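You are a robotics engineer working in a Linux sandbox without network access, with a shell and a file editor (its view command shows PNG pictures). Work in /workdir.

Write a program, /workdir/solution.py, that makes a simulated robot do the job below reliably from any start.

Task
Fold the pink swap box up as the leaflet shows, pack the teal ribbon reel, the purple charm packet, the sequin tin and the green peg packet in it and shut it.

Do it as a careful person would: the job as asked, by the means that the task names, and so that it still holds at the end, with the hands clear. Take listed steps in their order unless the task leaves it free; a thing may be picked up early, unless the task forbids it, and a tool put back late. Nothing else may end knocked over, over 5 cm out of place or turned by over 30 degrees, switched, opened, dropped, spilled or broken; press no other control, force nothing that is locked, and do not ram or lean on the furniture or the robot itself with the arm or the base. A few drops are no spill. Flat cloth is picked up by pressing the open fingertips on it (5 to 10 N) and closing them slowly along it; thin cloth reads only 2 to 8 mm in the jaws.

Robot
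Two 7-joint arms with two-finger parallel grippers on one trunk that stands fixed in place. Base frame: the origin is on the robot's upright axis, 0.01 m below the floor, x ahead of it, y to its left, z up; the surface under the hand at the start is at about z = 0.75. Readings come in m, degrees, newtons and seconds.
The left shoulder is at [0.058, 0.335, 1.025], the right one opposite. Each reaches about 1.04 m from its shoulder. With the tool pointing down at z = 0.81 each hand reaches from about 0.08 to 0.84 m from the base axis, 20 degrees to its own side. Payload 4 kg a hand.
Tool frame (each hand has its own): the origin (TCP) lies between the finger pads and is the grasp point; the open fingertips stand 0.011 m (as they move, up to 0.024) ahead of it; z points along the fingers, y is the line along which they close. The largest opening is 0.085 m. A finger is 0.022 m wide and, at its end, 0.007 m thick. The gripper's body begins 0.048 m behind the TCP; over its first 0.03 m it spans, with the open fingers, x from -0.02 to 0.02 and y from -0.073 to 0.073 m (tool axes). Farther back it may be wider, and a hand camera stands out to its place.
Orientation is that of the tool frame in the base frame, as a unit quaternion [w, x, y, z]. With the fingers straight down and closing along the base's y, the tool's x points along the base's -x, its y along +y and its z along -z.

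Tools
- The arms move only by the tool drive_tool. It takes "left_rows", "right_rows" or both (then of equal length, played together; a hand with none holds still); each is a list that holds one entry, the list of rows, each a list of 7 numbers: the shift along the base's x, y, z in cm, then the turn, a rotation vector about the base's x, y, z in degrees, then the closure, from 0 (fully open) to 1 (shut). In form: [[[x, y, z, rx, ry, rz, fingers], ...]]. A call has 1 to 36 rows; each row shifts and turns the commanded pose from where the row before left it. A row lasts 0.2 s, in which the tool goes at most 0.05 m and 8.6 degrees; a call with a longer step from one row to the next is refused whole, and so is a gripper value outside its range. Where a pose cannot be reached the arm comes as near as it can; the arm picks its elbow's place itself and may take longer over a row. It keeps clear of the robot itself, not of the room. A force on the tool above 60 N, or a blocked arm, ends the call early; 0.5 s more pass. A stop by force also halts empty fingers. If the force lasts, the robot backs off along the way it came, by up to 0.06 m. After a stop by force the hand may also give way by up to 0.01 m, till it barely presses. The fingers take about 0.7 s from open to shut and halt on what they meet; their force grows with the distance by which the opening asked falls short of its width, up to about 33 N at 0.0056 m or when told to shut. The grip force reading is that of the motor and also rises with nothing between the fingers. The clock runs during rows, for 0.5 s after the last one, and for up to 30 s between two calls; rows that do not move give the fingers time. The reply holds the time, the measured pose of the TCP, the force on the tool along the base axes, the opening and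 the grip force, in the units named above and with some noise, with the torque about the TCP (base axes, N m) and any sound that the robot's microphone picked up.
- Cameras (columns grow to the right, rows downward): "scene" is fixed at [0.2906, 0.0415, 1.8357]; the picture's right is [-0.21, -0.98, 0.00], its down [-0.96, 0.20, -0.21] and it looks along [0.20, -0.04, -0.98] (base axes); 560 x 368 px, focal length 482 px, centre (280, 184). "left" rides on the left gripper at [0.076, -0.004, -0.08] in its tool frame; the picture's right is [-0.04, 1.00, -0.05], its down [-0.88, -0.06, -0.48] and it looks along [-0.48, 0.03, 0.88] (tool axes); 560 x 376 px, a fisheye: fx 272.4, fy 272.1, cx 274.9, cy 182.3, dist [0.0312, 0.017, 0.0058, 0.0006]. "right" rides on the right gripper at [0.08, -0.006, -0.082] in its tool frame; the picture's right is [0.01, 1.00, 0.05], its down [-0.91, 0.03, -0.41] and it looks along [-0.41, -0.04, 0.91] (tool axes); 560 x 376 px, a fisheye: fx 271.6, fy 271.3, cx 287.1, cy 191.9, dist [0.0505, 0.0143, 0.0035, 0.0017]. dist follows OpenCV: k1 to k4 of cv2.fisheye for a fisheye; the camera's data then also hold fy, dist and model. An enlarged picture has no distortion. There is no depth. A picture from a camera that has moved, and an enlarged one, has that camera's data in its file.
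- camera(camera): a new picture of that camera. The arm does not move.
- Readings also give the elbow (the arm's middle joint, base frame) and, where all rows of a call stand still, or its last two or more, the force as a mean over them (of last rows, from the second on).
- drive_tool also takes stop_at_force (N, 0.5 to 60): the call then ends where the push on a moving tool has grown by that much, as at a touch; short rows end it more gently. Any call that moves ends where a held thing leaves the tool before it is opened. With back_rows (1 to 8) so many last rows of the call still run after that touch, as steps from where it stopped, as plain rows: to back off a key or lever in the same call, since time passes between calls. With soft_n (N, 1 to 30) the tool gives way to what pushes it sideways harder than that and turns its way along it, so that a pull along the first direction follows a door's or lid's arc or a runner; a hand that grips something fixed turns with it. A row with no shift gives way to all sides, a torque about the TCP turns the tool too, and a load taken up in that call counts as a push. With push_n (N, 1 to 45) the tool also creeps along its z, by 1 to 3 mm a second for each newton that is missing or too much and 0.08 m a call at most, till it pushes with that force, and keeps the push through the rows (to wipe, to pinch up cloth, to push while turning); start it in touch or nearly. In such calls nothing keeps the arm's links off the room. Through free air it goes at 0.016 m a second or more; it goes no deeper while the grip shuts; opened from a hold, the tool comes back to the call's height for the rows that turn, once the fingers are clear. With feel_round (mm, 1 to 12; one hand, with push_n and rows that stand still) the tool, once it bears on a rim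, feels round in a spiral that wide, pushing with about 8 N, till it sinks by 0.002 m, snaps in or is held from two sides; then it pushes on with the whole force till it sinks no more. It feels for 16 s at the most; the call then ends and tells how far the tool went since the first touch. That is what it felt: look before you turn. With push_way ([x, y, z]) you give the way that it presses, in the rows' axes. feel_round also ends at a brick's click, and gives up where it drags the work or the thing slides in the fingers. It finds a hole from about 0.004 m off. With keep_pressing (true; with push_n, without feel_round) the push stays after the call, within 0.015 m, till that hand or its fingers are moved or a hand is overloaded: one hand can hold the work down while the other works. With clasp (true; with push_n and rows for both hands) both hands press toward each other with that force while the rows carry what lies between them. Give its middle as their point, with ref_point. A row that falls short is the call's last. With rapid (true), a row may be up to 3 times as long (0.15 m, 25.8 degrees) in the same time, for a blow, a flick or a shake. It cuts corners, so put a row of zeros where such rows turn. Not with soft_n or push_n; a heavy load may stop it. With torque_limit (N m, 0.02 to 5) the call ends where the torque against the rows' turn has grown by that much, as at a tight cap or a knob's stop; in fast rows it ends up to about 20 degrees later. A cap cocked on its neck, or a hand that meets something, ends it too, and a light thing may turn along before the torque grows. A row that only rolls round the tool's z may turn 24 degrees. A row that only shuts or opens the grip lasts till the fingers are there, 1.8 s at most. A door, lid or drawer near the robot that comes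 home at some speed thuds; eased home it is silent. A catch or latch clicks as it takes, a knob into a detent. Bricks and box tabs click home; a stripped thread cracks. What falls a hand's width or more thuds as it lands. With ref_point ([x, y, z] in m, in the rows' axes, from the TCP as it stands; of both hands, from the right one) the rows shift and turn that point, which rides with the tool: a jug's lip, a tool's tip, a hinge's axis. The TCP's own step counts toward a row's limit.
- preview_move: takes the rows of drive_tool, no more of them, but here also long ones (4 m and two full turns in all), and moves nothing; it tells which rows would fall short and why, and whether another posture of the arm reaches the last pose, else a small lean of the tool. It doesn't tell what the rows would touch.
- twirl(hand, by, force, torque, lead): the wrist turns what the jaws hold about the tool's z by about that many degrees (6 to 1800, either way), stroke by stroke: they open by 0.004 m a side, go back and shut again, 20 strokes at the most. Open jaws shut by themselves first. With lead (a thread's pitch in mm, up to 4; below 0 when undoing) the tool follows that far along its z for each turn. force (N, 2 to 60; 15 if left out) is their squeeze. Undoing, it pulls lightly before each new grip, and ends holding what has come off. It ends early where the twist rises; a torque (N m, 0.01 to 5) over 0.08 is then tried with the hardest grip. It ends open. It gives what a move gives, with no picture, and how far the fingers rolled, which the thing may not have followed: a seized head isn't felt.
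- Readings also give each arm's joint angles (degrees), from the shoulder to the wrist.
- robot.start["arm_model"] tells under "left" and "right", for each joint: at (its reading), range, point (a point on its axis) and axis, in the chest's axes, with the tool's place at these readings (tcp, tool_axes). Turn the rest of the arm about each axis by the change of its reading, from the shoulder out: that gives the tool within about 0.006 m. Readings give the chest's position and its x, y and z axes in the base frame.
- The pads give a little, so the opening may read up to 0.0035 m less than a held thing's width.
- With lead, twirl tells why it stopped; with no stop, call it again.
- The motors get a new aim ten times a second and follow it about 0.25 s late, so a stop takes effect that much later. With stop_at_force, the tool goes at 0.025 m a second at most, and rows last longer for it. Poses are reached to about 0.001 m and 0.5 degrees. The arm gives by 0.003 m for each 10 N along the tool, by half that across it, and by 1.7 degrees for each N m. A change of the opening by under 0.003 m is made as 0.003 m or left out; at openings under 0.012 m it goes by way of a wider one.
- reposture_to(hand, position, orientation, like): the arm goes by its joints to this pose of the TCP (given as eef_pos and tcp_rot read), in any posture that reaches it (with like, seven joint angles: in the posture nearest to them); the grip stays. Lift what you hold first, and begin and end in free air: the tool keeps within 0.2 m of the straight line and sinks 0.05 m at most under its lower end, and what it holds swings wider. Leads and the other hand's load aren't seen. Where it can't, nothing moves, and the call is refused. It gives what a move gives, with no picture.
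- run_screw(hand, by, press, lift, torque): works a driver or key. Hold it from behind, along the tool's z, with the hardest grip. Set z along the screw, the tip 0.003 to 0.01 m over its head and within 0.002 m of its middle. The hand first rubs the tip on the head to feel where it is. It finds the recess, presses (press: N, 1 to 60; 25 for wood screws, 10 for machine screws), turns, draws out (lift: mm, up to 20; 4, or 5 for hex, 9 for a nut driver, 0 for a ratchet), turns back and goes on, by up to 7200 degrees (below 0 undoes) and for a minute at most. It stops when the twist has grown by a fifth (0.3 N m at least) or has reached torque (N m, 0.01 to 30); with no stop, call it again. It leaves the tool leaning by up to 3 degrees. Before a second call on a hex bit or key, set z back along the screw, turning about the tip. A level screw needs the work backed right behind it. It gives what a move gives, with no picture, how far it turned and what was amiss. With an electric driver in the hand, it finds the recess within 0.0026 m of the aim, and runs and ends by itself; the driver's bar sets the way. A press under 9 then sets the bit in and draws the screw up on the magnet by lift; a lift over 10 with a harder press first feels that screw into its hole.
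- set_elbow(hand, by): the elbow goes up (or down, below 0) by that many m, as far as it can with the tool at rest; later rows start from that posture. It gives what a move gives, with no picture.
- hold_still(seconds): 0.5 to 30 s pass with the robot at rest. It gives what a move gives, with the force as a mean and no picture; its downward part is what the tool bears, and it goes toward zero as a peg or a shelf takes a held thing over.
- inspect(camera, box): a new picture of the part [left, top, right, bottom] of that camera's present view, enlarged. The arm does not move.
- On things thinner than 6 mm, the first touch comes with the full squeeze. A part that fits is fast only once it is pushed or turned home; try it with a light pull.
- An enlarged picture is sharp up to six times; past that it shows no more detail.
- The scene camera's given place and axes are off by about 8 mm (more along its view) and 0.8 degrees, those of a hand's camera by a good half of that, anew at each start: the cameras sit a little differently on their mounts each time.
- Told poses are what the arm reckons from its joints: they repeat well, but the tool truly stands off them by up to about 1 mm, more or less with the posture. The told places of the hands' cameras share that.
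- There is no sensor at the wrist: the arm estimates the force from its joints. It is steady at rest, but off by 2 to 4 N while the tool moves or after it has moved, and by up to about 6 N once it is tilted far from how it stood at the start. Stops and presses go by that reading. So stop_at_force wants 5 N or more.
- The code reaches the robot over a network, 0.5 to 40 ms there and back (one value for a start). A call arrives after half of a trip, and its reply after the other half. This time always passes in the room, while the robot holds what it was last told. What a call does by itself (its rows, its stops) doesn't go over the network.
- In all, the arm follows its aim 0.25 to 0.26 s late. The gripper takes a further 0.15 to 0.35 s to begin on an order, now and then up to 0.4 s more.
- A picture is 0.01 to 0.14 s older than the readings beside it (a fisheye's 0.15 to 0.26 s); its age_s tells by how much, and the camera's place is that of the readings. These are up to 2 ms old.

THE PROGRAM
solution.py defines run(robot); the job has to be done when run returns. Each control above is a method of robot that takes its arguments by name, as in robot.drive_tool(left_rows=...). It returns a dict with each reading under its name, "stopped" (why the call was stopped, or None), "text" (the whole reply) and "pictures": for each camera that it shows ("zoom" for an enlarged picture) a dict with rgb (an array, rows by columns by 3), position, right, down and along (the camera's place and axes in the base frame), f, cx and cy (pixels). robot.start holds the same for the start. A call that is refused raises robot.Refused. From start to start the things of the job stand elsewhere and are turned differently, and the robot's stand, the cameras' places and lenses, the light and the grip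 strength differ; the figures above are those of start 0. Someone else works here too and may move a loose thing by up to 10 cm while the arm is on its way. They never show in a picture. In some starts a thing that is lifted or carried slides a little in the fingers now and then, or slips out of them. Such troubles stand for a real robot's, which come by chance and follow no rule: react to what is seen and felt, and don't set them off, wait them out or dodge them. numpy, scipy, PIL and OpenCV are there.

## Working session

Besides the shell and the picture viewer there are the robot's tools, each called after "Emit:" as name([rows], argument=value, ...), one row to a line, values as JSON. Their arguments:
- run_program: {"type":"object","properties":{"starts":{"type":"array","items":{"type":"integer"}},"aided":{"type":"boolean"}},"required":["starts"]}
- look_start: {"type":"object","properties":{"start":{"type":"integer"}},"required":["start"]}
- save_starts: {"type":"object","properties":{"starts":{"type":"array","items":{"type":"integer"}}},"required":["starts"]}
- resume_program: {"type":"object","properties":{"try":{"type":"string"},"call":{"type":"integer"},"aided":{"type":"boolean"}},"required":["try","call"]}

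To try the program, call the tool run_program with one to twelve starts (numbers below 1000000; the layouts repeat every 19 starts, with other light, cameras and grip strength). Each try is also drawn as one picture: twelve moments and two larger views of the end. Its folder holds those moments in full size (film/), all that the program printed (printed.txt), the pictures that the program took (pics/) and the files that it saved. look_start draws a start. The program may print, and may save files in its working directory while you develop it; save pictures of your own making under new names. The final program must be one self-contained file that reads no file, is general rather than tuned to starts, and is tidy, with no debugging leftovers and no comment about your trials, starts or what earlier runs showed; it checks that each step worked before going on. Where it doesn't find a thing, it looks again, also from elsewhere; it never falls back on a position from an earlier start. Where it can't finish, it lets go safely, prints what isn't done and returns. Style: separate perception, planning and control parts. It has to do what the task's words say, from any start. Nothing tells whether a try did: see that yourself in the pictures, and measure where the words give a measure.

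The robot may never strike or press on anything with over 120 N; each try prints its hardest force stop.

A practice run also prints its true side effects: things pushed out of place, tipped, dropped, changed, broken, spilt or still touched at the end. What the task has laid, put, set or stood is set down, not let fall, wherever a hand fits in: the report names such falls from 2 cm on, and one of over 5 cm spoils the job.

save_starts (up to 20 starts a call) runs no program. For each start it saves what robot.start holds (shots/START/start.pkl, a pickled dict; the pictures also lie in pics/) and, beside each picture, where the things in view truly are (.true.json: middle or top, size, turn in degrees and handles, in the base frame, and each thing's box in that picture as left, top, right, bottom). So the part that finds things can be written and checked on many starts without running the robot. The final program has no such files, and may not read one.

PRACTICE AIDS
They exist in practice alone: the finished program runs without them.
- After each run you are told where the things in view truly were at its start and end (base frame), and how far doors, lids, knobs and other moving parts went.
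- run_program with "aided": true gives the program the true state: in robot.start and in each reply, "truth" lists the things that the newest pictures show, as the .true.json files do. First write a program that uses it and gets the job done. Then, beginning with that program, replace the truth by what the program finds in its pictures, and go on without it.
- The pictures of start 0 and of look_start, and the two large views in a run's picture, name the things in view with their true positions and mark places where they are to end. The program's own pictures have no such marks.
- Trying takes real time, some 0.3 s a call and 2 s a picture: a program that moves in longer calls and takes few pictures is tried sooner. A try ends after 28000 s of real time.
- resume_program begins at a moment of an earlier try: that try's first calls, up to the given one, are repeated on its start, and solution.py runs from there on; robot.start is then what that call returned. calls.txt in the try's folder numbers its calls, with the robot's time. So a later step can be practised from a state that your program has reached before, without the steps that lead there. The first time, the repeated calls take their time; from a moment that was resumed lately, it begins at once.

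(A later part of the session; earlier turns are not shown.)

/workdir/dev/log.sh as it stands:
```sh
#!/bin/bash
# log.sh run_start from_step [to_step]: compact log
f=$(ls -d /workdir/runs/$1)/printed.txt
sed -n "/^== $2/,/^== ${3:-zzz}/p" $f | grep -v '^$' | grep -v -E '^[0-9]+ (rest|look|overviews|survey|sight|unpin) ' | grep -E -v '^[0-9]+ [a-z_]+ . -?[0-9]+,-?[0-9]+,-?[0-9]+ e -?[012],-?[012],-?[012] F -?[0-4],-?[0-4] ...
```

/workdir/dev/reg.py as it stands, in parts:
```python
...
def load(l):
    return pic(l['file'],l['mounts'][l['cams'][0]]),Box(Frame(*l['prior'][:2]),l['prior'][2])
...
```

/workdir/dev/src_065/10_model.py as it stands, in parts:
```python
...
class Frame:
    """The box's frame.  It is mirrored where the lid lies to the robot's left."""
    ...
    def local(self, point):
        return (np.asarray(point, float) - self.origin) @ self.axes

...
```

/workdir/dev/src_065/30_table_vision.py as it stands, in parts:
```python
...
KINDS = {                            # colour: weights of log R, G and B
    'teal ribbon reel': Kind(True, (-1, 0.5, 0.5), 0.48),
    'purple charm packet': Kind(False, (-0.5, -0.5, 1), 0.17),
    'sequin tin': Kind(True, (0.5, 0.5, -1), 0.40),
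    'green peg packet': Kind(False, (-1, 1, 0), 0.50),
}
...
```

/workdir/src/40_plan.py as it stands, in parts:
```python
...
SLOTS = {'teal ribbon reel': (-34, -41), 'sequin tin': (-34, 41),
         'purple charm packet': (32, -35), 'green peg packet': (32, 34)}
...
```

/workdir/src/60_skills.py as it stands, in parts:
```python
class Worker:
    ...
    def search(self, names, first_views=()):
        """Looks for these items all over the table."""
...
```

```bash
cd /workdir && for d in runs/065_* runs/068_*; do echo "$(basename $d): $(sed -n '/^== fold_ears/,/^== raise_front/p' $d/printed.txt | grep -E 'LOOK.*(NFE|NBE)' | sed 's/.*moved/mv/' | tr '\n' '|')  $(sed -n '/^== fold_ears/,/^== raise_front/p' $d/printed.txt | grep -oE '(N|F)(F|B)E=1[0-9][0-9]' | tr '\n' ' ')"; done; cat dev/stats.py | head -40
```

```text
065_start0: mv 2 NS 87/86 FS 86/86 NFE 85/84 FFE 83/82|mv 1 NS 87/86 FS 87/86 NBE 85/86 FBE 86/86|  NFE=157 FFE=154 NBE=160 FBE=160 
065_start12: mv 1 NS 87/86 FS 85/85 NFE 86/84 FFE 83/83|mv 1 NS 87/86 FS 86/86 NBE 85/86 FBE 84/85|  NFE=157 FFE=155 NBE=161 FBE=159 
065_start13: mv 3 NS 85/85 FS 86/85 NFE 86/86 FFE 80/80|mv 1 NS 87/86 FS 86/85 NBE 87/88 FBE 84/85|  NFE=160 FFE=150 NBE=163 FBE=159 
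065_start14: mv 3 NS 85/85 FS 87/87 NFE 88/87 FFE 81/81|mv 1 NS 87/86 FS 87/87 NBE 85/85 FBE 86/87|  NFE=163 FFE=151 NBE=158 FBE=161 
065_start16: mv 5 NS 86/86 FS 88/87 NFE 86/86 FFE 81/81|mv 1 NS 87/86 FS 86/86 NBE 85/85 FBE 88/87|  NFE=160 FFE=152 NBE=159 FBE=162 
065_start18: mv 4 NS 85/84 FS 87/87 NFE 88/87 FFE 80/80|mv 1 NS 84/84 FS 88/87 NBE 88/88 FBE 87/86|  NFE=162 FFE=149 NBE=161 FBE=160 
065_start3: mv 2 NS 85/85 FS 85/85 NFE 85/84 FFE 82/82|mv 0 NS 86/85 FS 85/85 NBE 88/87 FBE 85/84|  NFE=156 FFE=153 NBE=162 FBE=157 
065_start4: mv 3 NS 87/86 FS 87/87 NFE 89/88 FFE 81/80|mv 1 NS 87/86 FS 88/86 NBE 86/86 FBE 88/86|  NFE=163 FFE=150 NBE=159 FBE=160 
065_start7: mv 3 NS 87/87 FS 85/84 NFE 88/87 FFE 81/81|mv 0 NS 88/88 FS 84/83 NBE 86/85 FBE 87/86|  NFE=162 FFE=152 NBE=159 FBE=160 
065_start8: mv 3 NS 87/86 FS 85/84 NFE 86/85 FFE 83/82|mv 1 NS 88/87 FS 84/84 NBE 86/86 FBE 85/86|  NFE=159 FFE=154 NBE=161 FBE=160 
068_start26: mv 12 NS 82/81 FS 86/86 NFE 94/93 FFE 72/72|mv 1 NS 87/86 FS 84/83 NBE 88/88 FBE 86/85|  NFE=172 FFE=135 NBE=161 FBE=159 
068_start28: mv 3 NS 85/85 FS 85/86 NFE 87/86 FFE 81/81|mv 1 NS 85/85 FS 86/87 NBE 89/86 FBE 87/85|  NFE=160 FFE=151 NBE=160 FBE=159 
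068_start33: mv 3 NS 85/85 FS 87/86 NFE 88/87 FFE 80/80|mv 0 NS 86/85 FS 88/87 NBE 86/86 FBE 86/86|  NFE=162 FFE=150 NBE=160 FBE=161 
068_start43: mv 3 NS 85/86 FS 86/86 NFE 85/84 FFE 84/83|mv 1 NS 87/86 FS 86/87 NBE 87/87 FBE 84/85|  NFE=157 FFE=155 NBE=162 FBE=159 
068_start44: mv 2 NS 84/84 FS 87/87 NFE 87/86 FFE 85/84|mv 1 NS 86/85 FS 87/87 NBE 85/87 FBE 84/86|  NFE=160 FFE=157 NBE=161 FBE=160 
068_start48: mv 2 NS 87/86 FS 86/86 NFE 86/85 FFE 83/82|mv 0 NS 88/87 FS 87/87 NBE 87/87 FBE 86/86|  NFE=158 FFE=154 NBE=162 FBE=160 
068_start51: mv 6 NS 85/85 FS 86/86 NFE 91/90 FFE 77/77|mv 1 NS 88/87 FS 86/87 NBE 86/86 FBE 86/87|  NFE=167 FFE=144 NBE=160 FBE=162 
068_start53: mv 8 NS 85/84 FS 85/86 NFE 91/90 FFE 77/77|mv 1 NS 86/85 FS 86/86 NBE 86/86 FBE 85/84|  NFE=167 FFE=143 NBE=161 FBE=158 
import sys,glob,re,collections,numpy as np
rows=collections.defaultdict(list); ang=collections.defaultdict(list); fit=collections.defaultdict(list); err=collections.defaultdict(list); fmax=collections.defaultdict(list)
ds=sorted(d for p in sys.argv[1:] for d in glob.glob('/workdir/runs/'+p))
print([d.split('start')[1] for d in ds])
for d in ds:
    step=None; n0=0
    for l in open(d+'/printed.txt'):
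        if l.startswith('FAIL'): break
        if l.startswith('=='):
            n=int(l.split()[2])
            if step: rows[step].append(n-n0)
            step,n0=l.split()[1],n
        elif 'LOOK' in l:
            fit[step].append(float(l.split()[3])); m=re.search(r'\[(-?\d+) (-?\d+) (-?\d+) y(-?\d+)',l)
            if m: err[step].append(np.hypot(int(m[1]),int(m[2])))
            for k,a,b in re.findall(r'(\w+) (-?\d+)/(-?\d+)',l): ang[step,k].append((int(a),int(b)))
        else:
            for f in re.findall(r' F (-?\d+),(-?\d+),(-?\d+)',l): fmax[step].append(np.linalg.norm(np.array(f,float)))
for s in fmax:
    print(s[:14],*rows[s],'| F%.0f'%max(fmax[s]),'fit%.2f err%.0f'%(min(fit[s]),max(err[s])) if fit[s] else '',' '.join('%s %d..%d d%d'%(k,min(a for a,b in v),max(a for a,b in v),max((a-b for a,b in v),key=abs)) for (st,k),v in ang.items() if st==s))
```

```bash
cd /workdir && dev/log.sh 068_start26 raise_front_wall | cut -c1-200 | head -70; echo; dev/log.sh 068_start53 raise_front_wall lock_inner | cut -c1-200 | head -50
```

```text
== raise_front_wall 166 t 364.2
170 pin r -25,0,4 e 0,0,16 F -5,8,26  [1 -1 1 y0] 
171 pin r -25,-1,4 e 3,-5,16 F 0,2,23  [1 -1 1 y0] 
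173 LOOK fit 0.92 [1 0 1 y0] moved 0 
176 trace l 45,104,37 e 0,-1,1 F 1,-1,0  [1 0 1 y0] NS=92
179 trace l 46,-105,37 e 1,0,1 F -1,1,1  [1 0 1 y0] FS=90
182 trace l 197,-1,1 e 18,-1,2 F 25,1,8  [-2 -1 1 y0] 
183 trace l 170,-2,33 e 6,-2,4 F 7,0,4  [-6 -1 1 y0] inner=51 top=12
184 trace l 205,0,32 e 0,0,0 F -1,0,0  [-6 -1 1 y0] inner=24 top=1
186 LOOK fit 0.60 [-1 0 1 y0] moved 5 inner 25/24
190 trace l 64,1,87 e -1,1,3 F 3,0,5 g36.0/0  [-1 0 1 y0] inner=47 top=10 front=78 FFE=86 FS=78
191 trace l 161,1,76 e 0,1,1 F -1,-2,2 g36.0/0  [-1 0 1 y0] inner=25 top=1 front=38 FFE=72
193 LOOK fit 0.74 [1 3 1 y1] moved 4 front 39/38 inner 25/25
== fold_wall_top 193 t 422.4
196 trace l 116,1,61 e 0,1,0 F 3,0,2  [1 3 1 y1] inner=27 front=70 FFE=83 FS=75
197 trace l 81,0,57 e 0,0,22 F 7,12,39  [1 3 1 y1] inner=78 top=11 front=91 NFE=103 FFE=92 FS=78
198 trace l 81,0,62 e 0,0,2 F 4,1,2  [1 3 1 y1] inner=65 top=9
199 trace l 77,1,57 e -4,1,23 F 3,12,40  [1 3 1 y1] inner=76 top=15 NFE=101
200 square_fr l 165,1,70 e -1,1,0 F -1,-1,3  [1 2 1 y1] inner=42 top=1 front=51 NFE=93 FFE=78
202 trace l 98,1,44 e -1,1,-1 F 2,0,-2  [1 2 1 y1] front=90 FFE=90
203 trace l 86,-1,57 e 4,-1,22 F 15,12,37  [1 2 1 y1] inner=66 top=19 front=92 NFE=138 FFE=98 NS=90
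204 trace l 81,0,62 e 0,0,2 F 4,-1,3  [1 2 1 y1] inner=61 top=14 NFE=105 FFE=93
205 trace l 76,0,57 e -5,0,24 F 0,12,42  [1 2 1 y1] inner=69 top=21 NFE=102
206 square_fr l 166,0,70 e 1,0,0 F 0,-1,2  [1 2 1 y1] inner=42 top=8 front=52 NFE=93 FFE=79
208 trace l 98,0,46 e 0,0,1 F 0,0,-1  [1 2 1 y1] front=89 FFE=89
209 trace l 86,-2,57 e 4,-2,22 F 14,12,37  [1 2 1 y1] inner=64 top=22 front=92 NFE=130 FFE=97
210 trace l 82,-1,61 e 1,-1,1 F 2,0,4  [1 2 1 y1] inner=60 top=16 NFE=101 FFE=93
211 trace l 77,-1,57 e -4,-1,25 F 3,12,41  [1 2 1 y1] inner=64 top=27 NFE=98 FS=80
212 square_fr l 165,-1,70 e 0,-1,0 F 0,-1,0  [1 2 1 y1] inner=42 top=11 front=52 NFE=93 FFE=80
214 trace l 99,0,44 e 0,0,-1 F 3,-1,1  [2 2 1 y1] front=88 FFE=89 FS=78
215 trace l 87,-2,57 e 5,-2,22 F 15,13,38  [2 2 1 y1] inner=61 top=26 front=92 NFE=126 FFE=97
216 trace l 82,-1,60 e 1,-1,0 F 3,2,3  [2 2 1 y1] inner=59 top=19 NFE=102 FFE=93 FS=80
217 trace l 77,-1,56 e -4,-1,25 F 0,14,44  [2 2 1 y1] top=31 NFE=97 FFE=95
218 square_fr l 166,0,70 e 0,0,0 F 1,0,1  [2 2 1 y1] inner=42 top=13 front=52 NFE=93 FFE=80
220 trace l 99,-1,45 e 1,-1,0 F 3,-1,-1  [2 2 1 y1] front=88 FFE=89
221 trace l 86,-3,57 e 4,-3,21 F 12,9,40  [2 2 1 y1] inner=60 top=29 front=92 NFE=121 FFE=97
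222 trace l 82,-1,60 e 1,-1,0 F 2,1,2  [2 2 1 y1] inner=57 top=21 NFE=102 FFE=93
223 trace l 75,-2,56 e -6,-2,26 F 0,14,44  [2 2 1 y1] inner=55 top=36 NFE=93 FFE=95
224 square_fr l 166,-2,70 e 1,-2,0 F 0,0,1  [2 2 1 y1] inner=42 top=15 front=52 FFE=80
226 trace l 99,-1,45 e 1,-1,0 F 2,0,0  [2 2 1 y1] front=88 FFE=89
227 trace l 87,-3,56 e 5,-3,21 F 14,12,39  [2 2 1 y1] inner=56 top=33 front=92 NFE=122 FFE=97 NS=88
228 trace l 82,-2,60 e 1,-2,0 F 1,-1,0  [2 2 1 y1] top=23 NFE=98 FFE=93
229 trace l 74,-3,56 e -7,-3,27 F -2,14,47  [2 2 1 y1] inner=50 top=42 front=90 NFE=93 FFE=96
230 square_fr l 166,-2,69 e 1,-2,-1 F 0,0,3  [2 2 1 y1] inner=42 top=18 front=52 FFE=81
233 trace l 99,0,43 e 1,0,-2 F 1,-2,2  [2 2 1 y1] front=88 FFE=89
234 trace l 85,-1,56 e 3,-1,21 F 11,11,35  [2 2 1 y1] inner=54 top=36 front=92 NFE=116 FFE=97
235 trace l 81,0,61 e 0,0,1 F 0,2,1  [2 2 1 y1] inner=52 top=24 front=90 NFE=94 FFE=92
FAIL fold_wall_top the wall top does not lie flat
236 let_go l 81,0,62 e 0,0,2 F 1,1,2 g9.9/0  [2 2 1 y1] inner=55 top=26 front=87 FFE=89
237 let_go l 82,0,100 e 1,0,0 F 1,1,-1 g9.9/0  [2 2 1 y1] inner=42 top=18 front=52 FFE=80
238 let_go r -23,2,6 e -1,-7,18 F 2,1,1 g10.6/0  [2 2 1 y1] 
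END inner=42 top=18 front=52 NFE=93 FFE=80 NS=88 flap=0 NW=0 FS=81 lid=-0 NBE=88 back=-0 FBE=85 FW=0

== raise_front_wall 149 t 338.8
153 pin r -25,0,4 e 0,0,16 F -7,7,30  [2 0 0 y0] 
154 pin r -25,0,4 e 4,-4,16 F -2,1,27  [2 0 0 y0] 
156 LOOK fit 0.80 [-1 -1 0 y0] moved 3 
159 trace l 45,104,37 e 0,-1,1 F -1,-1,-1  [-1 -1 0 y0] NS=92
162 trace l 45,-105,37 e 0,0,1 F 0,0,1  [-1 -1 0 y0] FS=92
165 trace l 194,-1,1 e 15,-1,2 F 20,-1,8  [-6 -1 0 y0] 
166 trace l 172,-1,36 e 13,-1,7 F 20,2,16  [-12 -1 0 y0] inner=42 top=7
167 trace l 205,1,32 e -1,1,0 F -1,-1,2  [-12 -1 0 y0] inner=18 top=0
169 LOOK fit 0.61 [-3 -3 0 y-1] moved 8 inner 22/18
173 trace l 63,1,86 e -1,1,2 F 1,0,3 g36.3/0  [-2 -4 0 y-1] FFE=88 inner=43 top=10 front=79 FS=82
174 trace l 161,0,76 e 0,0,1 F -1,-2,-1 g36.1/0  [-2 -4 0 y-1] FFE=76 inner=24 top=1 front=38
176 LOOK fit 0.71 [0 2 0 y1] moved 6 front 42/38 inner 17/24
== fold_wall_top 176 t 396.6
179 trace l 116,0,61 e -1,0,0 F 1,0,-1  [1 2 0 y1] FFE=85 front=71 FS=80
180 trace l 76,0,55 e -5,0,20 F 2,6,34  [1 2 0 y1] FFE=97 inner=41 top=49 front=91 FS=82 NFE=108
181 trace l 79,0,62 e -2,0,2 F -1,-3,2  [1 2 0 y1] FFE=94 inner=35 top=36 NFE=90
182 trace l 76,0,50 e -5,0,16 F -1,9,31  [1 2 0 y1] FFE=89 inner=23 top=94 front=87 FS=89
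183 square_fr l 164,1,71 e -1,1,1 F 0,-1,0  [1 2 0 y1] FFE=87 inner=25 top=47 front=50
185 trace l 98,1,46 e -1,1,1 F 0,-1,1  [1 2 0 y1] FFE=89 front=86
186 trace l 82,-1,50 e 0,-1,15 F 8,7,29  [1 2 0 y1] FFE=94 top=89 front=91 NFE=96
== lock_inner_wall 186 t 425.2
```

```bash
cd /workdir && dev/log.sh 068_start51 shut_lid | cut -c1-200 | head -70; echo; for d in 068_start43 068_start33 068_start48; do dev/log.sh $d shut_lid | cut -c1-200 | tail -n +8 | head -16; echo; done
```

```text
== shut_lid 472 t 966.3
477 roll_lid_ l -145,0,13 e 0,0,1 F 1,1,0  [-1 0 1 y-1] back=53
478 roll_lid_ l -88,0,35 e -1,0,2 F -2,0,1  [2 0 1 y-1] back=90 NBE=90 FBE=90
479 trace l -103,0,40 e 0,0,3 F -3,0,2  [2 0 1 y-1] lid=55
481 trace l -106,-1,44 e 1,-1,2 F 0,-1,-1  [3 0 1 y-1] lid=74
483 LOOK fit 0.82 [2 -1 1 y0] moved 1 lid 75/75 flap 47/43
485 tuck_flap r 77,0,63 e 1,0,0 F 3,-1,4  [2 0 1 y-1] lid=76 flap=100
486 tuck_flap l -107,-1,50 e 1,-1,6 F -3,3,8 r 82,1,61 e 0,1,0 F -2,-2,4  [2 0 1 y-1] flap=96
   > stopped in row 11 (right hand): the force on the tool passed its limit at 65 N (the readings are from after the stop); the commanded pose is now the measured one
489 shut_lid r 68,1,88 e 2,1,38 F 0,1,10 STOP [3 0 1 y-1] lid=78
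491 shut_lid l -262,0,109 e -2,0,-1 F 0,-2,-1  [3 0 1 y-1] lid=80 NW=104 flap=94
492 shut_lid r 160,0,107 e 0,0,-3 F -3,-1,2  [6 1 1 y0] back=86 NW=100 flap=91
499 LOOK fit 0.88 [1 0 1 y0] moved 4 lid 76/81 flap 72/91
505 roll_lid_ l -90,1,34 e -3,1,1 F -2,-1,1  [2 -1 1 y0] back=89 lid=78 flap=94
506 trace l -105,2,38 e -1,2,1 F -2,3,1  [1 0 1 y0] lid=56 flap=51
508 trace l -107,2,42 e 0,2,0 F 0,0,1  [2 0 1 y0] lid=74
509 tuck_flap r 171,0,80 e 1,0,0 F -1,-2,2  [2 0 1 y0] NW=98
510 LOOK fit 0.81 [1 -1 1 y0] moved 2 lid 75/74 flap 56/51
512 tuck_flap r 77,0,63 e 1,0,0 F 1,-2,2  [2 0 1 y0] lid=76 flap=99
513 tuck_flap l -108,1,48 e 0,1,4 F -5,2,7 r 82,1,61 e 0,1,0 F -2,-1,2  [2 0 1 y0] lid=78 flap=95
   > stopped in row 12 (right hand): the force on the tool passed its limit at 62 N (the readings are from after the stop); the commanded pose is now the measured one
516 shut_lid r 66,0,88 e 0,0,38 F 1,-1,6 STOP [2 0 1 y0] lid=80 flap=93
518 shut_lid l -261,0,109 e -1,0,-1 F 0,-2,0  [2 0 1 y0] NW=102
519 shut_lid r 159,1,109 e -1,1,-1 F -2,0,2  [2 0 1 y0] back=86 lid=82 NW=100 flap=91
525 LOOK fit 0.89 [1 0 1 y0] moved 1 lid 78/82 flap 80/91
531 roll_lid_ l -88,-1,33 e -1,-1,0 F -2,-1,0  [2 0 1 y0] back=89 lid=79 flap=95
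533 roll_lid_ r 135,0,37 e 0,0,1 F -3,0,1  [3 0 1 y0] flap=93
534 trace l -107,0,42 e 1,0,0 F -1,-1,-1  [6 0 1 y0] back=86 lid=82 flap=91
535 tuck_flap r 170,0,80 e 0,0,0 F -3,0,1  [6 0 1 y0] NW=98
536 LOOK fit 0.89 [1 0 1 y0] moved 5 lid 77/82 flap 70/91
538 tuck_flap r 79,-1,64 e 3,-1,1 F 1,-1,5  [4 -1 1 y1] flap=93
539 tuck_flap l -107,0,46 e 1,0,2 F -2,0,3 r 83,0,62 e 1,0,1 F -4,-1,4  [4 -1 1 y1] lid=84
542 shut_lid r 68,0,57 e 2,0,7 F 4,1,16  [4 -1 1 y1] lid=93 top=90 flap=86
551 LOOK fit 0.91 [4 0 1 y0] moved 1 lid 88/93 flap 57/85
END back=87 lid=93 NW=97 NBE=89 NFE=90 FW=95 FBE=89 inner=91 top=90 flap=85 NS=90 FS=90 front=90 FFE=90

460 tuck_flap l 82,0,62 e 0,0,1 F 2,3,2 r -107,-1,47 e 1,-1,2 F -2,-1,5  [3 2 1 y0] lid=82 flap=94
462 shut_lid l 66,0,105 e 0,0,0 F 2,2,0  [5 2 1 y0] lid=84 back=87 flap=91
463 shut_lid l 68,0,58 e 2,0,8 F 8,2,21  [3 1 1 y0] lid=92 flap=88
472 LOOK fit 0.97 [2 1 1 y1] moved 2 lid 87/91 flap 59/88
END FFE=90 lid=91 top=90 inner=90 NW=98 front=89 FS=90 back=87 flap=88 NBE=89 NS=90 NFE=90 FBE=89 FW=96

421 tuck_flap l 82,1,62 e 0,1,1 F 0,-4,-1 r -107,-3,46 e 1,-3,2 F 0,-1,7  [4 0 0 y0] lid=83 flap=92
424 shut_lid l 67,1,56 e 1,1,6 F 6,-4,12  [4 -1 0 y0] lid=93 flap=85
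425 shut_lid r -137,-2,74 e 1,-2,-1 F 2,-1,2  [4 -1 0 y0] top=91
434 LOOK fit 0.96 [2 0 0 y0] moved 3 lid 89/94 flap 63/85
END inner=90 top=91 front=90 NFE=90 FFE=90 NS=90 lid=94 FS=90 NW=98 FW=94 flap=85 NBE=89 back=88 FBE=89

397 tuck_flap l -107,-1,45 e 1,-1,1 F -1,2,5 r 82,0,61 e 0,0,0 F 2,1,2  [4 2 0 y-1] lid=84 flap=92
400 shut_lid r 65,1,55 e -1,1,5 F 3,0,15  [4 1 0 y-1] lid=94 flap=85
409 LOOK fit 0.95 [3 1 0 y0] moved 1 lid 88/94 flap 60/85
END NW=97 front=90 top=91 inner=89 NFE=90 NBE=89 lid=94 FFE=90 NS=90 flap=85 back=88 FBE=89 FW=96 FS=90
```

```bash
cd /workdir && ls runs/068_start51 runs/068_start51/film | head -40; grep -E 'ITEM' runs/068_start51/printed.txt | cut -c1-170; dev/log.sh 068_start51 stand_lid shut_lid | cut -c1-160
```

```text
runs/068_start51:
calls.txt
film
film.png
looks.pkl
pics
printed.txt
solution.py
states.json

runs/068_start51/film:
00_0s.png
01_46s.png
02_84s.png
03_130s.png
04_185s.png
05_271s.png
06_376s.png
07_520s.png
08_727s.png
09_853s.png
10_1000s.png
11_1127s.png
21 ITEM teal ribbon reel [ 639. -229.] q0.75 30x30 yaw 90 ([0.639, -0.229, 0.754], [0.047, 0.047, 0.018], 115.0, 0)
21 ITEM purple charm packet [ 715. -445.] q0.85 53x35 yaw 151 ([0.715, -0.443, 0.755], [0.055, 0.037, 0.018], 151.0, 0)
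21 ITEM sequin tin [696. 370.] q0.97 35x32 yaw 0 ([0.695, 0.368, 0.755], [0.052, 0.052, 0.019], 67.0, 0)
21 ITEM green peg packet [488. 444.] q0.94 61x36 yaw 51 ([0.488, 0.444, 0.754], [0.063, 0.036, 0.018], 50.0, 0)
24 ITEM teal ribbon reel [ 638. -230.] q0.97 33x32 yaw 153 ([0.639, -0.229, 0.754], [0.047, 0.047, 0.018], 115.0, 0)
298 ITEM teal ribbon reel [ 539. -475.] q0.98 33x33 yaw 90 ([0.54, -0.474, 0.754], [0.047, 0.047, 0.018], 95.0, 0)
301 ITEM teal ribbon reel [ 539. -475.] q0.89 32x32 yaw 90 ([0.54, -0.474, 0.754], [0.047, 0.047, 0.018], 95.0, 0)
314 ITEM teal ribbon reel [517.  -0.] q0.91 33x32 yaw 0 ([0.518, 0.0, 0.757], [0.047, 0.047, 0.018], 112.0, 0)
323 ITEM sequin tin None ([0.695, 0.368, 0.755], [0.052, 0.052, 0.019], 67.0, 0)
325 ITEM sequin tin [696. 369.] q0.59 40x40 yaw 45 ([0.695, 0.368, 0.755], [0.052, 0.052, 0.019], 67.0, 0)
336 ITEM sequin tin [677. 341.] q0.59 40x40 yaw 45 ([0.677, 0.341, 0.755], [0.052, 0.052, 0.019], 66.0, 0)
345 ITEM sequin tin None ([0.677, 0.341, 0.755], [0.052, 0.052, 0.019], 66.0, 0)
347 ITEM sequin tin [676. 341.] q0.66 39x39 yaw 90 ([0.677, 0.341, 0.755], [0.052, 0.052, 0.019], 66.0, 0)
357 ITEM sequin tin None ([0.677, 0.339, 0.755], [0.052, 0.052, 0.019], 65.0, 0)
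359 ITEM sequin tin [676. 338.] q0.68 40x38 yaw 90 ([0.677, 0.339, 0.755], [0.052, 0.052, 0.019], 65.0, 0)
368 ITEM sequin tin [687. 340.] q0.07 34x18 yaw 90 ([0.677, 0.339, 0.755], [0.052, 0.052, 0.019], 65.0, 0)
380 ITEM sequin tin [423.   0.] q0.58 40x39 yaw 0 ([0.425, 0.001, 0.758], [0.052, 0.052, 0.019], 65.0, 0)
389 ITEM purple charm packet [ 714. -443.] q0.88 56x39 yaw 152 ([0.715, -0.443, 0.755], [0.055, 0.037, 0.018], 151.0, 0)
401 ITEM purple charm packet [ 628. -281.] q0.93 57x38 yaw 164 ([0.628, -0.28, 0.755], [0.055, 0.037, 0.018], 164.0, 0)
410 ITEM purple charm packet [ 627. -280.] q0.90 56x39 yaw 164 ([0.628, -0.28, 0.755], [0.055, 0.037, 0.018], 164.0, 0)
423 ITEM purple charm packet [510. -67.] q0.86 56x39 yaw 0 ([0.513, -0.066, 0.758], [0.055, 0.037, 0.018], 0.0, 0)
432 ITEM green peg packet [489. 443.] q0.41 61x36 yaw 50 ([0.488, 0.444, 0.754], [0.063, 0.036, 0.018], 50.0, 0)
445 ITEM green peg packet [439. -66.] q0.76 64x36 yaw 0 ([0.442, -0.066, 0.757], [0.063, 0.036, 0.018], 1.0, 0)
== stand_lid_up 447 t 908.9
451 pin r -30,0,4 e 0,0,16 F 5,7,32  [0 1 1 y0] 
452 pin r -30,0,4 e -3,-4,16 F -1,1,29  [0 1 1 y0] 
454 LOOK fit 0.91 [1 2 1 y-1] moved 2 
456 LOOK fit 0.92 [0 1 1 y-1] moved 1 back 4/4 lid -1/-1 flap 58/60
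460 swing_lid l -301,0,15 e 4,0,1 F 4,-1,0 g3.1/28  [0 1 1 y-1] lid=-2 flap=56
461 trace l -302,1,15 e 10,1,2 F 14,-3,0 g2.8/29  [-1 1 1 y-1] 
462 trace l -71,1,224 e -1,1,-2 F -2,2,-23 g3.1/29  [-2 0 3 y-1 t2] back=90 lid=3 NBE=90 FBE=90 flap=19 NS=90
463 swing_lid   [0 0 3 y-1 t1] 
464 trace l -220,1,175 e 6,1,4 F 10,0,-15 g2.8/29  [-3 0 1 y-1] back=51 lid=1 NBE=88 FBE=87 flap=42
465 let_flap_ l -220,0,175 e 6,0,4 F 0,-1,-2 g30.1/0  [-3 0 1 y-1] back=47
466 let_flap_ l -222,0,218 e 0,0,2 F 1,-1,-1 g30.1/0  [-3 0 1 y-1] back=41
472 LOOK fit 0.78 [-1 0 1 y-1] moved 1 back 39/41 lid 2/-0
== shut_lid 472 t 966.3
```

```bash
cd /workdir; cat dev/off.py
```

```text
# offline helpers: loads src parts 10..49 into this namespace
import glob,json,time,sys
for _f in sorted(glob.glob('/workdir/src/[1-4]*.py')): exec(compile(open(_f).read(),_f,'exec'))
def pic(f,mount=None):
    p=json.load(open(f[:-4]+'.json')); p['rgb']=cv2.imread(f)[...,::-1]; return View(f[:-4].split('_')[-1],p,mount)
def draw(view,box,k=2):
    im=cv2.resize(view.rgb.astype(np.uint8)[...,::-1],None,fx=k,fy=k); e=Edges(view,box); c=e.visible(box); p,n=e.trace(box,c); s=e.support(box)
    for q,t in zip(p,s): cv2.circle(im,tuple(int(x) for x in np.round((q+.5)*k-.5)),1,(0,200,0) if t>.3 else (255,0,0),-1)
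    return im
def survey(s):
    d=f'/workdir/runs/046_start{s}'; return [pic(f) for f in sorted(glob.glob(d+'/pics/*.png'))[3:]],json.load(open(d+'/truth.json'))
S46=[20,21,22,23,25,27,29,30,32,34,35,37]
np.set_printoptions(precision=1,suppress=True,linewidth=200)
```

```bash
cd /workdir && cat > dev/place.py <<'E'
from off import *
import re,pickle,ast
for d in sorted(d for p in sys.argv[1:] for d in glob.glob('/workdir/runs/'+p)):
    t=open(d+'/printed.txt').read()
    if '== stand_lid_up' not in t: continue
    n=int(re.search(r'== stand_lid_up (\d+)',t)[1]); L=[l for l in pickle.load(open(d+'/looks.pkl','rb')) if l['n']<=n]
    if not L or not L[-1]['tb']: continue
    tb=L[-1]['tb']; F=Frame(np.array(tb['centre'])*1000,tb['yaw']-90); o=[]
    for name in SLOTS:
        m=re.findall(r'ITEM '+name+r' (.*?) (\(\[.*)',t)[-1]; c,s,y,ti=ast.literal_eval(m[1]); p=F.local(np.array(c)*1000)
        o.append('%3.0f,%3.0f L%2.0f edge %2.0f/%2.0f y%3.0f'%(*(p[:2]-SLOTS[name]),s[0]*1000,abs(p[1])-s[0]*500,abs(p[1])+s[0]*500,0 if KINDS[name].round else (y-F.yaw)%180-90))
    w=re.findall(r'NW=(\d+)',t)[-1],re.findall(r'FW=(\d+)',t)[-1]
    print(d[-11:],' | '.join(o),*w)
E
cd dev && python3 place.py '055_*' '059_*' '065_*' '068_*'; grep -h 'LOOK.*W ' ../runs/06[58]_*/printed.txt | grep -oE '(NW|FW) (8|9|10)[0-9]/[0-9]+' | sort | uniq -c
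```

```text
/055_start1  -1,  0 L45 edge 18/64 y  0 |  -2,  1 L49 edge 18/66 y  0 |  -1, -1 L59 edge  6/66 y  0 |  -1, -1 L62 edge  2/64 y  0 97 94
055_start10   2, -4 L52 edge 19/71 y  0 |   1, -3 L52 edge 12/64 y  0 |   1, -2 L55 edge 10/65 y  0 |   0, -1 L57 edge  4/61 y  0 97 96
055_start15   1, -1 L48 edge 18/66 y  0 |   1, -2 L45 edge 16/61 y  0 |   0, -3 L59 edge  8/67 y  0 |  -0, -2 L60 edge  2/62 y  0 98 96
055_start17  -1, -3 L48 edge 20/68 y  0 |  -2,  0 L50 edge 16/66 y  0 |  -1, -1 L57 edge  8/64 y  0 |  -2,  1 L59 edge  6/64 y  0 97 96
/055_start2   0,  0 L52 edge 15/67 y  0 |  -0, -2 L47 edge 16/63 y  0 |  -1, -0 L59 edge  6/65 y -1 |   0, -1 L56 edge  5/61 y  0 97 96
/055_start3   1, -1 L45 edge 20/64 y  0 |   1,  0 L50 edge 16/66 y  0 |   1, -1 L53 edge 10/62 y  0 |   2, -3 L57 edge  3/60 y  0 95 95
059_start11  -0, -1 L51 edge 17/68 y  0 |  -0, -3 L47 edge 14/61 y  0 |   1, -2 L58 edge  8/66 y  0 |  -1, -2 L60 edge  2/62 y  0 97 95
/065_start0  -1, -1 L48 edge 18/66 y  0 |  -2, -1 L47 edge 17/64 y  0 |  -0, -1 L52 edge 10/62 y  0 |  -2, -1 L59 edge  3/62 y  0 97 96
065_start12  -5,  2 L46 edge 16/62 y  0 |  -7,  3 L50 edge 19/69 y  0 |  -7,  2 L52 edge  7/59 y  0 |  -6,  1 L56 edge  7/63 y  0 97 95
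065_start16   1, -3 L51 edge 18/69 y  0 |  -0, -1 L47 edge 17/64 y  0 |  -0, -0 L52 edge  9/61 y  0 |   0, -1 L58 edge  4/62 y  0 98 97
065_start18   1, -1 L50 edge 17/67 y  0 |  -0, -3 L47 edge 14/61 y  0 |   0, -1 L52 edge 10/62 y  0 |  -0, -1 L60 edge  3/63 y  1 96 96
/065_start3   1, -2 L45 edge 20/66 y  0 |   1,  0 L50 edge 16/66 y  0 |   1, -2 L53 edge 11/64 y  1 |   2, -1 L57 edge  4/61 y  0 95 94
/065_start4  -1, -1 L50 edge 17/67 y  0 |  -1, -2 L49 edge 15/64 y  0 |  -1, -1 L58 edge  7/65 y  1 |  -1, -1 L63 edge  1/64 y  0 97 95
/065_start7  -2, -1 L48 edge 18/66 y  0 |  -1, -2 L45 edge 17/62 y  0 |  -1, -1 L59 edge  7/66 y  0 |  -1, -1 L60 edge  3/63 y  0 98 95
/065_start8   0, -2 L51 edge 18/68 y  0 |  -1,  0 L50 edge 16/66 y  0 |  -1,  0 L57 edge  6/64 y -1 |  -2,  3 L56 edge  9/65 y -1 99 95
068_start28  -2, -2 L46 edge 20/66 y  0 |  -2,  0 L47 edge 18/64 y  0 |  -1, -0 L59 edge  6/64 y  0 |  -1,  1 L60 edge  5/65 y  0 96 96
068_start33  -1, -0 L45 edge 19/64 y  0 |  -2, -1 L48 edge 16/64 y  0 |  -2,  1 L52 edge  8/60 y  0 |  -2,  0 L60 edge  4/64 y  1 98 94
068_start43  -2, -1 L48 edge 18/66 y  0 |  -3,  5 L47 edge 23/70 y  0 |  -2, -2 L57 edge  9/66 y  0 |  -3, -2 L57 edge  4/61 y  0 98 96
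068_start44  -4, -1 L49 edge 18/67 y  0 |  -2, -2 L52 edge 13/65 y  0 |  -4, -2 L57 edge  9/66 y  0 |  -4, -2 L65 edge -0/65 y  0 99 98
068_start48  -2,  2 L52 edge 13/65 y  0 |  -4, -2 L52 edge 13/65 y  0 |  -6, -2 L55 edge  9/64 y  0 |  -4, -1 L57 edge  5/62 y  1 97 96
068_start51   1, -2 L47 edge 20/66 y  0 |   0,  9 L52 edge 24/76 y  0 |   1, -3 L55 edge 10/66 y  0 |   1, -1 L63 edge  2/64 y  1 97 95
068_start53  -1, -1 L48 edge 18/66 y  0 |   1, -4 L45 edge 15/60 y  0 |  -2, -2 L59 edge  8/67 y  0 |  -1, -2 L60 edge  2/62 y  0 97 96
      1 FW 95/94
      1 FW 96/95
      1 FW 96/96
      1 FW 96/98
      2 FW 97/95
      1 FW 97/96
      1 FW 97/97
      1 FW 97/98
      1 FW 98/95
      3 FW 98/96
      1 FW 98/97
      1 FW 99/97
      2 NW 100/99
      1 NW 94/96
      1 NW 96/98
      1 NW 97/96
      1 NW 97/97
      2 NW 97/98
      2 NW 98/98
      4 NW 99/98
      1 NW 99/99
```

```bash
cd /workdir && head -30 runs/068_start51/calls.txt | cut -c1-100; ls runs/068_start51/pics | head -20; cat dev/reg.py
```

```text
1 2.7 s drive_tool
2 11.6 s reposture_to
3 20.5 s reposture_to
4 20.5 s camera
5 20.5 s camera
6 23.1 s drive_tool
7 23.2 s camera
8 26.5 s drive_tool
9 26.5 s camera
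10 30.0 s drive_tool
11 32.5 s reposture_to
12 35.8 s drive_tool
13 35.8 s camera
14 39.1 s drive_tool
15 39.1 s camera
16 42.4 s drive_tool
17 43.7 s drive_tool
18 45.7 s drive_tool
19 46.8 s drive_tool
20 52.1 s drive_tool
21 55.5 s reposture_to
22 59.0 s drive_tool
23 59.7 s drive_tool
24 59.7 s camera
25 61.3 s drive_tool
26 62.4 s drive_tool
27 63.7 s drive_tool
28 65.4 s drive_tool
29 67.0 s drive_tool
30 68.1 s drive_tool
000_left.json
000_left.png
000_right.json
000_right.png
000_scene.json
000_scene.png
006_left.json
006_left.png
007_right.json
007_right.png
009_left.json
009_left.png
012_left.json
012_left.png
017_right.json
017_right.png
020_right.json
020_right.png
032_right.json
032_right.png
# tracker regression on the looks of aided runs: reg.py [glob..]
exec(open('/workdir/dev/off.py').read())
import pickle,multiprocessing as mp
cv2.setNumThreads(1)
def short(n): return n if ' ' not in n else ''.join(w[0] for w in n.split()).upper()
def cases(pats):
    for pat in pats:
        for f in sorted(glob.glob(f'/workdir/runs/{pat}/looks.pkl')):
            d=f[:-10]; P=[p for p in sorted(glob.glob(d+'/pics/*.png')) if not p.split('/')[-1].startswith('000_')]
            for l in pickle.load(open(f,'rb')):
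                if l['tb'] and l['pic']<=len(P): yield dict(l,run=d.split('/')[-1],file=P[l['pic']-1])
def load(l):
    return pic(l['file'],l['mounts'][l['cams'][0]]),Box(Frame(*l['prior'][:2]),l['prior'][2])
def true_box(l,z):
    return Box(Frame([*np.array(l['tb']['centre'][:2])*1000,z],l['tb']['yaw']-90),l['truth'])
def one(l):
    v,b=load(l); t=time.process_time(); r,fit=track_box([v],b,l['ranges'])[:2]; T=true_box(l,b.frame.origin[2])
    d=r.frame.local(T.frame.origin)[:2]
    # error of the outermost edge of each measured branch, mm
    e={n:max(np.linalg.norm(T.folded({m:r.angles[m] for m in l['ranges']}).point(k,PANELS[k].outline)-T.point(k,PANELS[k].outline),axis=1).max() for k in [n]) for n in l['ranges']}
    return l['run'],l['n'],fit,d,wrap(r.frame.yaw-T.frame.yaw),e,' '.join('%s %.0f/%.0f'%(short(n),r.angles[n],l['truth'].get(n,-99)) for n in l['ranges']),time.process_time()-t
if __name__=='__main__':
    R=mp.Pool().map(one,list(cases(sys.argv[1:] or ['052_*'])))
    bad=[r for r in R if np.linalg.norm(r[3])>4.5 or abs(r[4])>2 or max(r[5].values(),default=0)>8]
    for r in bad: print(r[0],r[1],'fit %.2f'%r[2],r[3].round(),'%.1f'%r[4],r[6])
    print(len(R),'looks',len(bad),'bad; pos rms %.2f'%np.sqrt(np.mean([min(r[3]@r[3],50) for r in R])),'edge mean %.2f'%np.mean([min(x,15) for r in R for x in r[5].values()]),'fit min/med %.2f %.2f'%(min(r[2] for r in R),np.median([r[2] for r in R])),'t %.1f'%np.mean([r[7] for r in R]))
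```

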